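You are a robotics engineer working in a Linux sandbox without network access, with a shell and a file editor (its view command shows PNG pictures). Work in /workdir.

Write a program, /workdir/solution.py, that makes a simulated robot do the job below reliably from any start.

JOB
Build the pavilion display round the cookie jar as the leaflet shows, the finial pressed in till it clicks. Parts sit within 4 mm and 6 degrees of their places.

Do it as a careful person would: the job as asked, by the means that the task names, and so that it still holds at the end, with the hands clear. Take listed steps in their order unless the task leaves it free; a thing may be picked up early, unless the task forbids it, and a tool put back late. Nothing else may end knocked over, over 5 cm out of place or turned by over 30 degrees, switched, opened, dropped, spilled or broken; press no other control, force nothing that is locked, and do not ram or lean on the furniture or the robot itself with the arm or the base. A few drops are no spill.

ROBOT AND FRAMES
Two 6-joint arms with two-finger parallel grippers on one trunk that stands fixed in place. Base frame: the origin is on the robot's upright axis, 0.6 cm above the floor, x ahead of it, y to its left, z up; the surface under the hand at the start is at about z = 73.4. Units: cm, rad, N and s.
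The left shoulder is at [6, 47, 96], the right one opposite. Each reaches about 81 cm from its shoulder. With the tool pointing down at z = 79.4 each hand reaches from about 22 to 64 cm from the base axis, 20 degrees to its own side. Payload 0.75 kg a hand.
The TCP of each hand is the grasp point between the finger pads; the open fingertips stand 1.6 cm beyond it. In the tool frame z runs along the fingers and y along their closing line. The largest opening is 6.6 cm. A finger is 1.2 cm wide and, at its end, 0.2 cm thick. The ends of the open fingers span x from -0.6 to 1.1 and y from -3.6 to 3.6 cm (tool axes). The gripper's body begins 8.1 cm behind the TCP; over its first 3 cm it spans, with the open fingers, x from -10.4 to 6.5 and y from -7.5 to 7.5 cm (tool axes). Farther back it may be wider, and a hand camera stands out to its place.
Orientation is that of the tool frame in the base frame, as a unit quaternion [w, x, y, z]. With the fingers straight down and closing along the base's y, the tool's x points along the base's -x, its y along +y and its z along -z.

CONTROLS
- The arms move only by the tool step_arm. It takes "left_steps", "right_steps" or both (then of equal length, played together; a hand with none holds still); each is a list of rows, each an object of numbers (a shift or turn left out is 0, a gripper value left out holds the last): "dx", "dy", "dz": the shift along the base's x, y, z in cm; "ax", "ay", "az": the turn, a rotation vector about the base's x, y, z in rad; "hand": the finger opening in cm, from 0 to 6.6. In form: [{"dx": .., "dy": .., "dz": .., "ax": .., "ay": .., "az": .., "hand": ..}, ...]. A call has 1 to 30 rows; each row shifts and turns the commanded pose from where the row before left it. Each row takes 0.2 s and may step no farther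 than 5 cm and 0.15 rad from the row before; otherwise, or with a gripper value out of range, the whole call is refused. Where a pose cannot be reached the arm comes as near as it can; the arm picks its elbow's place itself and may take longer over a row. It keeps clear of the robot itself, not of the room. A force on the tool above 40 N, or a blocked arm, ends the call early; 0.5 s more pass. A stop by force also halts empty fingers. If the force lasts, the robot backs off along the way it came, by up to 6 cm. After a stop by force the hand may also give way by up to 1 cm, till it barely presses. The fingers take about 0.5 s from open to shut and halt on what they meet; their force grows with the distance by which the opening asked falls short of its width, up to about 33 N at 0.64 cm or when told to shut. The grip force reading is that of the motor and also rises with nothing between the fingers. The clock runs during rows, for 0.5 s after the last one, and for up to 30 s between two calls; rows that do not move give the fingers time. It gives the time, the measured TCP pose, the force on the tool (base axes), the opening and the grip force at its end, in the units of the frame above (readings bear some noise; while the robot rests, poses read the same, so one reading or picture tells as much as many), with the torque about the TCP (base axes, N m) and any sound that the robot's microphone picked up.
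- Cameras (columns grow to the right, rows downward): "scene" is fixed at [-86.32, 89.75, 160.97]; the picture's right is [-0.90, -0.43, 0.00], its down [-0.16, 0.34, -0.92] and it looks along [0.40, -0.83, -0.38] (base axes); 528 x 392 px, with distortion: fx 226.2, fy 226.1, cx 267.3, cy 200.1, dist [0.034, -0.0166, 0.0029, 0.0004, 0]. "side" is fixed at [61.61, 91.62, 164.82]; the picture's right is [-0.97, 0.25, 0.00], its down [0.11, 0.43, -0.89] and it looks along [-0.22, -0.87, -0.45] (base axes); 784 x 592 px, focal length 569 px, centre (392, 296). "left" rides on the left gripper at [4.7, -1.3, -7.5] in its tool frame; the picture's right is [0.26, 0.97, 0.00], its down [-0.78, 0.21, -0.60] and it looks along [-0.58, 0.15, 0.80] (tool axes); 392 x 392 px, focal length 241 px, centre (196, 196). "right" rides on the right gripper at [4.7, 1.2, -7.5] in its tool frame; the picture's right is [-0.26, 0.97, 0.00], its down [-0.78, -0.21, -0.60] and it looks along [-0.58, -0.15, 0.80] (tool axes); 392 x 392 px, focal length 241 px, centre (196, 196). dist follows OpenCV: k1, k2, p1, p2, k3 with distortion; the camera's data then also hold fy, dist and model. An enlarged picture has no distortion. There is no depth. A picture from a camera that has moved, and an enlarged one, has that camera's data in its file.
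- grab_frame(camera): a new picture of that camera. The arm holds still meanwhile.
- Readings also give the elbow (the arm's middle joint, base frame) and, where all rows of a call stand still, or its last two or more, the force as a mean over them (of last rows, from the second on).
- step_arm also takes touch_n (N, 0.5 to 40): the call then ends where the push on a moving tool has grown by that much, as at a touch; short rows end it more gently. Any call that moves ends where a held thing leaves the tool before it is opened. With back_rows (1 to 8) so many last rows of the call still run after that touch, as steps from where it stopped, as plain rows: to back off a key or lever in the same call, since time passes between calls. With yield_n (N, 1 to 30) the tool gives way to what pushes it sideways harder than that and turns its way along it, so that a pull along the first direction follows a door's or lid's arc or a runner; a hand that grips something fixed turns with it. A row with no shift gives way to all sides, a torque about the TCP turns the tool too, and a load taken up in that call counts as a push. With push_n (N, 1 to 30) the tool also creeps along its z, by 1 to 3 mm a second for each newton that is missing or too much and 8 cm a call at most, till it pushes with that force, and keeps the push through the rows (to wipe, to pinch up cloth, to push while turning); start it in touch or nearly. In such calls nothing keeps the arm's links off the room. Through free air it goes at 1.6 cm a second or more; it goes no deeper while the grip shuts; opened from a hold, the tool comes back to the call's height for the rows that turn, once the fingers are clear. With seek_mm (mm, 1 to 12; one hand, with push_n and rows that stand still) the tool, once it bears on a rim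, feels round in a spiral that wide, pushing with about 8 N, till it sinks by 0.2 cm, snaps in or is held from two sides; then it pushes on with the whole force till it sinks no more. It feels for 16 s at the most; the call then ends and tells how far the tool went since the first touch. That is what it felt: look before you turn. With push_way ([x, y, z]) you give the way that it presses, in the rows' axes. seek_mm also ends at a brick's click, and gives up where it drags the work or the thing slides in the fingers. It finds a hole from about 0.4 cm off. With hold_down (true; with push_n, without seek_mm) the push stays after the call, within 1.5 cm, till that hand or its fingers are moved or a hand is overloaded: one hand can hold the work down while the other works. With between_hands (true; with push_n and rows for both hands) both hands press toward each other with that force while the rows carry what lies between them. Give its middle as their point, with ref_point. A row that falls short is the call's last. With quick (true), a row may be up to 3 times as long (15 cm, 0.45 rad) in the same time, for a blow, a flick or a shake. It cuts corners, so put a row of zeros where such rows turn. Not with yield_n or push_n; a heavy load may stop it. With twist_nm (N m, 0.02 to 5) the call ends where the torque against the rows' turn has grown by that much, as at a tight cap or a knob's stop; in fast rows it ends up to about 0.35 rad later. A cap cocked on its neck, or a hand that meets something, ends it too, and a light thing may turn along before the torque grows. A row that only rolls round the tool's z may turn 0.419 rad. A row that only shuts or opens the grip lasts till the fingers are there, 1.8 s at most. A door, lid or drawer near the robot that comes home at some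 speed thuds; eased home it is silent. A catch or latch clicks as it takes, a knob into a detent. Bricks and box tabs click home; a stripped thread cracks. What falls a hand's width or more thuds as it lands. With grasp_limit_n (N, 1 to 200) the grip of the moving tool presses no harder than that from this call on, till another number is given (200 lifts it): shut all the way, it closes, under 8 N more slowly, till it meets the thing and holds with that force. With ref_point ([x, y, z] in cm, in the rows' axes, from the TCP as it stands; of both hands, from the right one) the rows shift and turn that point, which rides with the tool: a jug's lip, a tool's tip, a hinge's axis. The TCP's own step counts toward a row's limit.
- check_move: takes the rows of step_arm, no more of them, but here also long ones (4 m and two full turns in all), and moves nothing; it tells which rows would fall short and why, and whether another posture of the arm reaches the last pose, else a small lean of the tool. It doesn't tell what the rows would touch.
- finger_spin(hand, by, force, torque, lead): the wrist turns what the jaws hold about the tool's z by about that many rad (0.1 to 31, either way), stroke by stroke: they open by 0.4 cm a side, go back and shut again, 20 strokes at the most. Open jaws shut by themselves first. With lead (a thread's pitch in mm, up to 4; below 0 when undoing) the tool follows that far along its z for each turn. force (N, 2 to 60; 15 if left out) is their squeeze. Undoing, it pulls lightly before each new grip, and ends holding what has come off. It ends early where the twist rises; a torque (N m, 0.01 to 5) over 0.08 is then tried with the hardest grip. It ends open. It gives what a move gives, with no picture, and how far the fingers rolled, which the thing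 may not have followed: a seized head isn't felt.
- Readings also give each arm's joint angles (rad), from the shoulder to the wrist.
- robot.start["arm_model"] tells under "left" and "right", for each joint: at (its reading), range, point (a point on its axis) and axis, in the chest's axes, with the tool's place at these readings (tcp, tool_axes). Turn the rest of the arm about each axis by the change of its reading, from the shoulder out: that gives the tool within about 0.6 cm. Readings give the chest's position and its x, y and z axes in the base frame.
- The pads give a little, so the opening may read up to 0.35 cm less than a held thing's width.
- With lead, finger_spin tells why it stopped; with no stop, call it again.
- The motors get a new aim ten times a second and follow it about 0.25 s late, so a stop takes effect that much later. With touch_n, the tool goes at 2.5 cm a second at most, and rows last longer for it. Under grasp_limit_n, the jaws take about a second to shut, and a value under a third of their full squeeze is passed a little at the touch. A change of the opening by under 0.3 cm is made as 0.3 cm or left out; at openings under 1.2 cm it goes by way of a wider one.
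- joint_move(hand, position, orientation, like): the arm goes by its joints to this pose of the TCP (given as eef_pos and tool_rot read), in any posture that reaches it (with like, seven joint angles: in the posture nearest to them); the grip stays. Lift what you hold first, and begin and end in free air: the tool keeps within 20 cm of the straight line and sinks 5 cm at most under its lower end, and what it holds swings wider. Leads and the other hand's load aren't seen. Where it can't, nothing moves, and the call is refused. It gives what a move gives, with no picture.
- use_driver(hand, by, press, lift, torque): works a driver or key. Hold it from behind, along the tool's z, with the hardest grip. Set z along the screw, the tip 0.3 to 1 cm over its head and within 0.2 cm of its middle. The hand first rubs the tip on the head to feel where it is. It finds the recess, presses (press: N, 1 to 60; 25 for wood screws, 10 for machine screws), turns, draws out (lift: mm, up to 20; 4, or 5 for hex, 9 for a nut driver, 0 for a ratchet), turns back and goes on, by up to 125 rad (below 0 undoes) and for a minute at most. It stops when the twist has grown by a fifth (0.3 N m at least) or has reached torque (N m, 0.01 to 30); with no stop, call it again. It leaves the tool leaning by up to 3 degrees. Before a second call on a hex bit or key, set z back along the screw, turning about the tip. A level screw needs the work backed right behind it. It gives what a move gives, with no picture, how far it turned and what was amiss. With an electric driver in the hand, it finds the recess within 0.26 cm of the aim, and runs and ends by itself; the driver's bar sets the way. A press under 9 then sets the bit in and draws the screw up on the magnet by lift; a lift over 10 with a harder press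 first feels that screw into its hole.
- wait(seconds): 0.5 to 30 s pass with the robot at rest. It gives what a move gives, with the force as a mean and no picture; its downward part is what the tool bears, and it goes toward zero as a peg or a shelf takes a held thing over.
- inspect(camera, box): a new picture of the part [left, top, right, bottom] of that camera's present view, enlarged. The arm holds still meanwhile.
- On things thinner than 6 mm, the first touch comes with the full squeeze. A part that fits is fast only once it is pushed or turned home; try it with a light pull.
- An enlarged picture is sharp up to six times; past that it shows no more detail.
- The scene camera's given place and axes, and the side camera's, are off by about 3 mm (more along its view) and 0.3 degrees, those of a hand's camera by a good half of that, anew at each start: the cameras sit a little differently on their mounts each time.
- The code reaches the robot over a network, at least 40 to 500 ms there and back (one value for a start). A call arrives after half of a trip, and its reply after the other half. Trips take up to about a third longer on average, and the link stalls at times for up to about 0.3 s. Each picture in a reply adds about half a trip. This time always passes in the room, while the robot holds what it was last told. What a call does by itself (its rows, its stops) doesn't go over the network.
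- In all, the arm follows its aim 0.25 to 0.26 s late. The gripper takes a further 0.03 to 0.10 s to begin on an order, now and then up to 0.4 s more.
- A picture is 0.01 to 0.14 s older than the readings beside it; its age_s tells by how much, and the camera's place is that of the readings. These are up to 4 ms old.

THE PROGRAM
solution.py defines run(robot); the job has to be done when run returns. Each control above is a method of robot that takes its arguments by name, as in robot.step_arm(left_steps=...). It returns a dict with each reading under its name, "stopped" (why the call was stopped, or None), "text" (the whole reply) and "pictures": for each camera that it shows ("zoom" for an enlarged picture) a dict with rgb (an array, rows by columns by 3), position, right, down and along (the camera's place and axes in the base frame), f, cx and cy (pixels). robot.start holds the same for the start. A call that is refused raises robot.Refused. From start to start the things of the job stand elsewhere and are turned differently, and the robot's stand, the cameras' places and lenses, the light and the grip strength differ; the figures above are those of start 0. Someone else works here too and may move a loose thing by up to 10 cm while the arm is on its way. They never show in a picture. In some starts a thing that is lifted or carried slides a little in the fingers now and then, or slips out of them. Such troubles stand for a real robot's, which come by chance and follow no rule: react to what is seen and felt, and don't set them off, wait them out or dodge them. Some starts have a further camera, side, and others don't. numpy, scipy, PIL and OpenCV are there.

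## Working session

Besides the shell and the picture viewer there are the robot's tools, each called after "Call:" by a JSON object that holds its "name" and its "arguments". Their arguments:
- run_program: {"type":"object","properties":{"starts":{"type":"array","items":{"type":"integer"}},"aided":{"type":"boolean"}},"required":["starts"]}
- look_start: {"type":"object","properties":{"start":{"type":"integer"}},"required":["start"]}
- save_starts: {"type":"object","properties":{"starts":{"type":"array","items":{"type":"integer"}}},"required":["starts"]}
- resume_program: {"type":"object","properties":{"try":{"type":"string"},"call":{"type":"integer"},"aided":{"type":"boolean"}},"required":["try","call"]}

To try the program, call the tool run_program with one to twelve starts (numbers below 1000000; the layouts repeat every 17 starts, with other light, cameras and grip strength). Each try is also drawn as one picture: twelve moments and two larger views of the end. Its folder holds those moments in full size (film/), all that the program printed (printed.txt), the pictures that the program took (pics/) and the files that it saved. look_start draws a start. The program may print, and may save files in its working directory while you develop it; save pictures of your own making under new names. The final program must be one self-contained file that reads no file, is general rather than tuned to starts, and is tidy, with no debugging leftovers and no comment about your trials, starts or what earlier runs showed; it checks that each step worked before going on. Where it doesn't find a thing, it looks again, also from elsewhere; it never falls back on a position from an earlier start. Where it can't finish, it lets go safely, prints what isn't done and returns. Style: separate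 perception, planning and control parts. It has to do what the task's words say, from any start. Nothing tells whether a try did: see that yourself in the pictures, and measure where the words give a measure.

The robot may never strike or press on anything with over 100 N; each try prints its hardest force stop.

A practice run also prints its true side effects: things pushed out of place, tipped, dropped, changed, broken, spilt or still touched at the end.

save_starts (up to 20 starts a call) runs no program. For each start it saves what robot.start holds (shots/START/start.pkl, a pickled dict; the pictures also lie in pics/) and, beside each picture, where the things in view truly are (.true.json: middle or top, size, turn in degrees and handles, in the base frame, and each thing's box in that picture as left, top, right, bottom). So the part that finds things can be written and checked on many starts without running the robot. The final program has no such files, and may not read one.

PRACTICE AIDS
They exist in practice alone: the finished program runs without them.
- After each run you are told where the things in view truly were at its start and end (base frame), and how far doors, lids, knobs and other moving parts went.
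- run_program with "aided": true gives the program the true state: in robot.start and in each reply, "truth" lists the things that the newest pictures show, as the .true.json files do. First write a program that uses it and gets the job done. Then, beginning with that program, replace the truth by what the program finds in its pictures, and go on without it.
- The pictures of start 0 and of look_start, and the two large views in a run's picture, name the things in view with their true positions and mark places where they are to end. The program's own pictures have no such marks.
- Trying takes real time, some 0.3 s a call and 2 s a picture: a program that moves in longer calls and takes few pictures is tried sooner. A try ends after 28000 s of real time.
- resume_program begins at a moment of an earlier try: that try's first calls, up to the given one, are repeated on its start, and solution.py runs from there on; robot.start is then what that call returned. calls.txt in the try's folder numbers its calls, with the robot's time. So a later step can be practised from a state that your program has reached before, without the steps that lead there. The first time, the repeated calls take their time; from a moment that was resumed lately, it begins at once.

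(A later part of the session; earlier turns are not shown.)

```bash
cd /workdir; cat src/10_math.py src/30_fit.py src/57_seats.py
```

```text
"""Builds the pavilion display round the cookie jar. Units: cm, rad, N and s.

Perception fits models of the kit to the pictures of the hands' cameras, and learns the arms' own errors with them.
Planning picks the hand, the grasp, the route and the viewpoint for each part.
Control moves the arms; one hand sets a part in while the other's camera watches.
"""
import itertools
from collections import Counter, namedtuple
from contextlib import suppress

import cv2
import numpy as np
from scipy.linalg import block_diag
from scipy.optimize import linear_sum_assignment
from scipy.spatial import ConvexHull, cKDTree
from scipy.spatial.transform import Rotation

# =============================================================================
# Geometry: poses are 4 x 4 matrices, twists are (shift, rotation vector)
# =============================================================================

X, Y, UP = np.eye(3)


def turn_about(axis, angles):
    """Rotation matrices about the coordinate axis with this index."""
    i, j = (axis + 1) % 3, (axis + 2) % 3
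    R = np.zeros(np.shape(angles) + (3, 3))
    R[..., axis, axis] = 1
    R[..., i, i] = R[..., j, j] = np.cos(angles)
    R[..., j, i] = np.sin(angles)
    R[..., i, j] = -R[..., j, i]
    return R


def rot_x(angles):
    return turn_about(0, angles)


def rot_y(angles):
    return turn_about(1, angles)


def rot_z(angles):
    return turn_about(2, angles)


def rot(vector):
    return cv2.Rodrigues(np.array(vector, float))[0]


def rotvec(R):
    return Rotation.from_matrix(R).as_rotvec()


def swing(a, b):
    """The least rotation that takes direction a to direction b."""
    return rot(unit(np.cross(a, b)) * angle_between(a, b))


def pose(p=(0, 0, 0), R=np.eye(3)):
    T = np.zeros(np.broadcast_shapes(np.shape(p)[:-1], R.shape[:-2]) + (4, 4))
    T[..., :3, :3], T[..., :3, 3], T[..., 3, 3] = R, p, 1
    return T


def inverse(T):
    return np.linalg.inv(T)


def apply(T, points):
    return np.asarray(points, float) @ T[:3, :3].T + T[:3, 3]


def shifted(T, shift):
    return pose(T[..., :3, 3] + shift, T[..., :3, :3])


def withdrawn(T, distance):
    """T moved back along its own z."""
    return shifted(T, -np.asarray(distance)[..., None] * T[..., :3, 2])


def twisted(T, twist):
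    """T shifted, and turned about its own origin, in its parent's axes."""
    return pose(T[:3, 3] + twist[:3], rot(twist[3:]) @ T[:3, :3])


def twist_to(A, B):
    """The twist that takes A to B."""
    return np.r_[B[:3, 3] - A[:3, 3], rotvec(B[:3, :3] @ A[:3, :3].T)]


def spread(shift, turn):
    """The covariance of a twist with these standard deviations (one each, or one per axis)."""
    return np.diag(np.r_[np.broadcast_to(shift, 3), np.broadcast_to(turn, 3)] ** 2 + 1e-9)


def norm(v):
    return np.linalg.norm(v, axis=-1)


def unit(v):
    v = np.asarray(v, float)
    return v / np.maximum(norm(v), 1e-9)[..., None]


def heading(v):
    return np.arctan2(v[..., 1], v[..., 0])


def angle_between(a, b):
    return np.arccos(np.clip((unit(a) * unit(b)).sum(-1), -1, 1))


def around(count):
    return np.arange(count) * 2 * np.pi / count


def grid(*axes):
    """All combinations of the values on these axes, one to a row."""
    return np.array(list(itertools.product(*axes)), float)


def first(candidates):
    return next(filter(None, candidates), None)


def beyond(value, limit):
    return np.maximum(value - limit, 0)


# =============================================================================
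# Perception: fitting outlines to the edges in a picture, in the camera's frame
# =============================================================================

TABLE_RGB = np.array([200.0, 180.0, 160.0])
# Middle and spread of each material's (log red/green, log green/blue), once balanced on the table.
CHROMA = {"table": ((0.11, 0.12), (0.04, 0.045)),
          "wood": ((0.38, 0.42), (0.12, 0.15)),
          "pale": ((0.14, 0.34), (0.07, 0.1)),
          "tile": ((0.66, 0.24), (0.17, 0.12)),
          "ridge": ((0.66, 0.2), (0.19, 0.14)),
          "red": ((0.95, 0.02), (0.28, 0.10)),
          "teal": ((-0.80, 0.02), (0.35, 0.10)),
          "gold": ((0.28, 1.10), (0.18, 0.42)),
          "paper": ((0.0, -0.01), (0.04, 0.05))}
DARK = ("dark", "hole")
EYE = np.zeros(3)


def chroma(rgb):
    logs = np.log(rgb + 4.0)
    return logs[..., :2] - logs[..., 1:]


def likeness(rgb, material):
    """From 0 to 1, how well balanced colours match a material."""
    if material in DARK:
        return 1 / (1 + (rgb.max(-1) / 105) ** 6)
    middle, width = CHROMA[material]
    match = 1 / (1 + ((((chroma(rgb) - middle) / width) ** 2).sum(-1) / 3.5) ** 3)
    return match * (rgb.min(-1) > 170) if material == "paper" else match


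def balance(pixels):
    """The gains that give the table, the commonest pale surface among the pixels, its usual colour."""
    pixels = pixels[pixels.sum(1) > 250].astype(float)
    tints, middle = chroma(pixels), 1.3 * chroma(TABLE_RGB)
    for radius in (0.1, 0.07, 0.05, 0.05):
        table = norm(tints - middle) <= max(radius, np.percentile(norm(tints - middle), 10))
        middle = np.median(tints[table], 0)
    return TABLE_RGB / np.median(pixels[table], 0)


class Picture:
    """A colour-balanced picture from a hand's camera. Its frame is (right, down, along)."""

    def __init__(self, data, hand, gain):
        self.rgb = (data["rgb"] * gain).astype(np.float32)
        self.hand, self.readings, self.f = hand, hand.readings, data["f"]
        self.centre = np.array([data["cx"], data["cy"]]) - 0.5
        self.size = np.array(self.rgb.shape[1::-1])

    def project(self, points):
        return self.f * points[..., :2] / np.maximum(points[..., 2:], 1e-3) + self.centre

    def rays(self, pixels):
        return np.c_[(pixels - self.centre) / self.f, np.ones(len(pixels))]

    def contains(self, pixels, margin=0):
        return ((pixels >= margin) & (pixels <= self.size - 1 - margin)).all(-1)

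    def sample(self, pixels, blur):
        pixels = np.clip(pixels, -10, 2000).astype(np.float32)
        return cv2.remap(cv2.GaussianBlur(self.rgb, (0, 0), blur), pixels[..., 0], pixels[..., 1],
                         cv2.INTER_CUBIC, borderMode=cv2.BORDER_REPLICATE).clip(0)


class Scan:
    """Short lines across a shape's expected outline, and the edges found on them."""

    HALF, PEAKS = 32, 4

    def __init__(self, picture, shape, T, others):
        self.picture = picture
        spacing = max(6 * norm(apply(T, shape.middle)) / picture.f, shape.radius / 40)
        spacing = min(spacing, shape.radius / 7)
        points, tangents, normals, materials, runs = shape.outline(inverse(T)[:3, 3], spacing)
        points, tangents, normals = apply(T, points), tangents @ T[:3, :3].T, normals @ T[:3, :3].T
        keep = picture.contains(picture.project(points), 5) & (points[:, 2] > 2)
        keep[keep] = ~hidden_by(others, points[keep] - 0.25 * unit(points[keep]), EYE, 0.03)
        for material in set(materials[keep]):
            rows = keep & (materials == material)
            keep[rows] = ~hidden_by(others + [(shape, T)], 4 * points[rows], EYE, -0.01, material)
        self.points, self.materials, self.runs = points[keep], materials[keep], runs[keep]
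        self.pixels, self.scale = picture.project(self.points), picture.f / self.points[:, 2]
        across = np.cross(tangents[keep], self.points)
        across *= (np.sign((across * normals[keep]).sum(1)) / (norm(across[:, :2]) + 1e-9))[:, None]
        self.normals = across[:, :2]
        self.jacobian = np.c_[across, np.cross(self.points - T[:3, 3], across)] * self.scale[:, None]

    def measure(self, cov):
        """Scores edges along each line, as far out as the covariance lets the outline lie."""
        self.sigma = np.sqrt(((self.jacobian @ cov) * self.jacobian).sum(1))
        self.step = float(np.clip(2.6 * np.percentile(self.sigma, 80) / (self.HALF - 5), 0.8, 6))
        offsets = np.arange(-self.HALF, self.HALF + 1) * self.step
        lines = self.pixels[:, None] + offsets[:, None] * self.normals[:, None]
        along = self.normals[:, None, ::-1] * (-1.6, 1.6)
        rgb = self.picture.sample(np.concatenate([lines - along, lines, lines + along]), 0.35 + 0.35 * self.step)
        rgb = rgb.reshape(3, *lines.shape[:2], 3).mean(0)
        slope = norm(np.roll(rgb, -1, 1) - np.roll(rgb, 1, 1))
        inner = (np.roll(rgb, 2, 1) + np.roll(rgb, 3, 1)) / 2
        outer = (np.roll(rgb, -2, 1) + np.roll(rgb, -3, 1)) / 2
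        brighter = np.log((outer.sum(-1) + 30) / (inner.sum(-1) + 30))
        contrast = np.hypot(norm(chroma(outer) - chroma(inner)) / 0.12, brighter / 0.3)
        match = np.empty_like(slope)
        for material in set(self.materials):
            rows = self.materials == material
            inside, outside = likeness(inner[rows], material), likeness(outer[rows], material)
            if material in DARK:
                outside = np.clip(1.15 - brighter[rows] / 0.4, 0, 1.15)
            match[rows] = inside * (1 - 0.8 * outside)
        before, after = np.roll(slope, 1, 1), np.roll(slope, -1, 1)
        sharp = slope / cv2.dilate(slope + 1e-6, np.ones((1, 7), np.uint8))
        score = match * contrast ** 2 / (1 + contrast ** 2) * sharp ** 2
        score *= (slope >= before) & (slope > after) & self.picture.contains(lines, 2)
        score[:, :4] = score[:, -4:] = 0
        self.profile = score.astype(np.float32)
        exact = offsets + self.step * (after - before) / np.maximum(2 * (2 * slope - before - after), 1e-6)
        best = np.argsort(-score, 1)[:, :self.PEAKS]
        self.scores = np.take_along_axis(score, best, 1)
        self.offsets = np.take_along_axis(exact, best, 1) * (self.scores > 0)
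        self.noise = np.hypot(0.7 * self.step, 0.025 * self.scale)
        bias = np.hypot(0.2 * self.step, 0.01 * self.scale)
        self.variance = self.noise ** 2 / 4 + np.bincount(self.runs)[self.runs] * bias ** 2

    def nearness(self, twists, width):
        """For each twist of the shape, how well each line's edges agree with it."""
        moved = (twists @ self.jacobian.T)[..., None]
        return self.scores * np.exp(-0.5 * ((self.offsets - moved) / width[:, None]) ** 2)


class Fit:
    """Moves a shape, within a prior covariance, till its outline lies on the picture's edges.

    It gives the pose, and what the picture alone says about a twist from it, as an information matrix
    and a pull. sought: the number of outline points looked for. support: the share of them that was
    found. strength: how clear their edges are. holes: the evidence for the shape's holes, or, from near, against.
    """

    CLUTTER, FEWEST = 0.06, 12
    # The ridge stands out little from the tiles, so a miss on its outline counts only for this much.
    FAINT = 0.4

    def __init__(self, picture, shape, start, cov, others):
        self.shape, self.pose = shape, start
        self.prior, self.moved = np.linalg.inv(cov), np.zeros(6)
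        for starts in (30, 10, 4, 1, 1):
            self.scan = Scan(picture, shape, self.pose, others)
            self.sought = len(self.scan.points)
            if self.sought < self.FEWEST:
                self.support = self.strength = self.holes = 0.0
                return
            self.scan.measure(cov)
            change = self._solve(cov, starts)
            self.pose = twisted(self.pose, change)
            self.moved = twist_to(start, self.pose)
            if np.abs(self.scan.jacobian @ change).max() < 2.5 and self.scan.step < 1:
                break
            cov = 9 * np.linalg.inv(self.information + 9 * self.prior) + 0.02 * cov
        self.pull = self.prior @ self.moved

    @property
    def misses(self):
        return (1 - self.support) * self.sought

    @property
    def merit(self):
        """Ranks rival fits of one thing. Holes count most, as they tell which way round it lies."""
        return (self.support - 0.6) * self.sought + 3 * self.holes if self.support else -np.inf

    def _solve(self, cov, starts):
        scan, J = self.scan, self.scan.jacobian
        x = np.vstack([np.zeros(6), self._guesses(cov, starts - 1)])
        for slack in (0.3, 0.2, 0.13, 0.08, 0.05, 0.03, 0.01, 0, 0, 0):
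            width = np.hypot(scan.noise, slack * scan.sigma)
            near = scan.nearness(x, width)
            near /= self.CLUTTER + near.sum(-1, keepdims=True)
            near /= (scan.variance + width ** 2 - scan.noise ** 2)[:, None]
            information = (J.T * near.sum(-1)[:, None]) @ J
            pull = (near * scan.offsets).sum(-1) @ J - self.prior @ self.moved
            x = np.linalg.solve(information + self.prior, pull[..., None])[..., 0]
        near = scan.nearness(x, scan.noise).sum(-1)
        evidence = np.log1p(near / self.CLUTTER)
        best = np.argmax(evidence.sum(1) - self._cost(x))
        self.hits = np.minimum(near[best] / (2 * self.CLUTTER), 1)
        misses = (1 - self.hits) * np.where(scan.materials == "ridge", self.FAINT, 1)
        self.support, self.strength = self.hits.sum() / (self.hits + misses).sum(), evidence[best].mean()
        self.holes = (self.hits - np.clip((scan.scale - 6) / 16, 0, 0.5))[scan.materials == "hole"].sum()
        self.information = information[best]
        return x[best]

    def _guesses(self, cov, count):
        """The most promising of many random twists."""
        scan = self.scan
        draws = np.random.default_rng(0).standard_normal((60 * count, 6))
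        draws = draws * np.linspace(0.3, 1.3, len(draws))[:, None] @ np.linalg.cholesky(cov).T
        width = 2 * int(np.clip(np.median(scan.sigma) / scan.step / 4, 1, 3)) + 1
        wide = np.log1p(cv2.dilate(scan.profile, np.ones((1, width), np.uint8)) / self.CLUTTER)
        columns = np.clip(np.rint(draws @ scan.jacobian.T / scan.step) + Scan.HALF, 0, 2 * Scan.HALF)
        worth = cv2.blur(wide, (width, 1))[np.arange(len(wide)), columns.astype(int)].sum(1)
        return draws[np.argsort(self._cost(draws) - worth)[:count]]

    def _cost(self, changes):
        total = changes + self.moved
        return 1.5 * ((total @ self.prior) * total).sum(1)


# =============================================================================
# Planning: how parts sit in their seats, and where to look from
# =============================================================================


def far_first(world, seats):
    places = (world.plinth.world @ seats)[:, :3, 3]
    return seats[np.argsort(-np.min([norm(places - hand.shoulder) for hand in world.hands], 0))]


def seated(world, part):
    return part.parent is world.plinth and part.seat is not None


def loose(world, kind):
    return [part for part in world.of_kind(kind) if part.known and not seated(world, part)]


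def filled(world, seat):
    return any(seated(world, part) and norm((part.seat - seat)[:3, 3]) < 0.5 for part in world.parts)


def bearers(world, move):
    kind = BEARERS.get(move.part.kind)
    return [part for part in world.riders(move.base) if seated(world, part) and part.kind is kind]


def destination(world, move):
    """Where a move's part goes, given how far the parts that take it are off their own seats."""
    T, under = move.base.world @ move.place, bearers(world, move)
    if not under:
        return T
    mates = apply(T, move.part.kind.mates)
    takers = [min(under, key=lambda part: norm(part.middle - mate)) for mate in mates]
    offs = np.array([apply(part.world @ inverse(move.base.world @ part.seat), mate) - mate
                     for part, mate in zip(takers, mates)])
    arms = mates - mates.mean(0)
    return twisted(T, np.r_[offs.mean(0), np.cross(arms, offs).sum(0) * UP / max((arms ** 2).sum(), 1)])


def misfit(world, move):
    """How far each mate of a move's part is from its place."""
    return apply(move.part.world, move.part.kind.mates) - apply(destination(world, move), move.part.kind.mates)


def fits(world, move):
    """Whether a move's part lies at its destination."""
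    T = destination(world, move)
    off = twist_to(T, move.part.kind.nearest_copy(move.part.world, T))
    return norm(off[:2]) < 0.7 and abs(off[2]) < 0.35 and norm(off[3:]) < max(0.08, 0.3 / move.part.kind.radius)


def holding(world, move, height):
    """The pose of the tool that holds a move's part at a height over its destination."""
    return shifted(destination(world, move), height * UP) @ inverse(move.part.local)


def entry_depth(world, move):
    return 0 if move.base is world.table else move.part.kind.lead


def hover_heights(world, move):
    """Heights over its seat at which a part clears all on the base, and the seat alone."""
    kind = move.part.kind
    above_all = world.shape_of(move.base).high[2] + 1 - apply(move.place, kind.corners)[:, 2].min()
    heights = np.arange(kind.lead + HOVER, max(above_all, kind.lead + HOVER) + 0.5)
    reachable = in_range(move.hand, move.hand.posture(np.array([holding(world, move, h) for h in heights])))
    return max(heights[reachable], default=heights[0]), heights[0]


def scene_of(world, move):
    """Points round a move's part, its destination and what takes it there."""
    kind, T = move.part.kind, destination(world, move)
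    near = np.vstack([part.skin for part in bearers(world, move) or [move.base]])
    near = near[cKDTree(apply(T, kind.mates)).query(near)[0] < 7]
    return np.vstack([apply(move.part.world, kind.corners), apply(T, kind.corners), near])


def watching_postures(world, move):
    """Yields postures for the free arm from which it sees a move's part go in, the best first."""
    hand, kind, T = move.hand, move.part.kind, destination(world, move)
    tool = T @ inverse(move.part.local)
    postures = hand.posture(np.array([tool, hand.tool.world, withdrawn(tool, standoff(kind))]))
    busy = [body for q in postures if np.isfinite(q).all() for body in arm_bodies(hand.shoulder, q, move.opening)]
    mouths = np.repeat(kind.mates + kind.lead * UP, 12 // len(kind.mates), 0)
    points = apply(T, np.vstack([some(kind.skin, 24), mouths]))

    def dislike(headings):
        """Aslant to the closing line is best. Seen along its length, a long beam's distance is hard to judge."""
        broadside = np.abs(np.cos(headings - heading(tool[:3, 1])))
        return 3 * (broadside - 0.75) ** 2 + 2.5 * (broadside < 0.55) * (kind is LONG_BEAM)

    for distance, elevation in ((28, 0.35), (36, 0.55), (45, 0.75)):
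        posture = viewpoint(world, world.other(hand), points, distance, elevation, 4, busy,
                            [move.part, *bearers(world, move)], dislike)
        if posture is not None:
            yield posture


# Stretches of the table that each hand looks over: a spot, and how steeply the camera looks down on it.
BEATS = {"right": [((42, -30), 1.35), ((42, -58), 1.35), ((86, -52), 0.75), ((84, -28), 0.75),
                   ((62, -40), 1.35), ((62, -14), 1.35), ((38, -5), 1.35)],
         "left": [((45, -15), 1.0), ((40, 5), 1.35), ((62, 8), 1.35), ((62, 28), 1.35), ((38, 28), 1.35)]}


def lookout(world, hand, spot, elevation=1.35):
    """A posture, above all that may stand on the table, from which a hand's camera sees a spot on it; or None."""
    busy = arm_bodies(world.other(hand).shoulder, PARKED, WIDEST)
    return viewpoint(world, hand, np.r_[spot[:2], world.level + 1][None], 45, elevation, TALLEST, busy)


def search_spots(world, part):
    """Spots on the table at which to look for a lost thing, the likeliest first, each with the nearer hand."""
    spots = grid(np.arange(-72, 40, 22), (28, 50, 72), [0])[:, [1, 0, 2]]
    if part.hint is not None:
        hint = part.hint * (1, 1, 0)
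        spots = [hint, *(hint + 12 * rot_z(around(4)) @ X), *spots[np.argsort(norm(spots - hint))]]
    return [(min(world.hands, key=lambda hand: norm(spot - hand.shoulder)), spot) for spot in spots]
```

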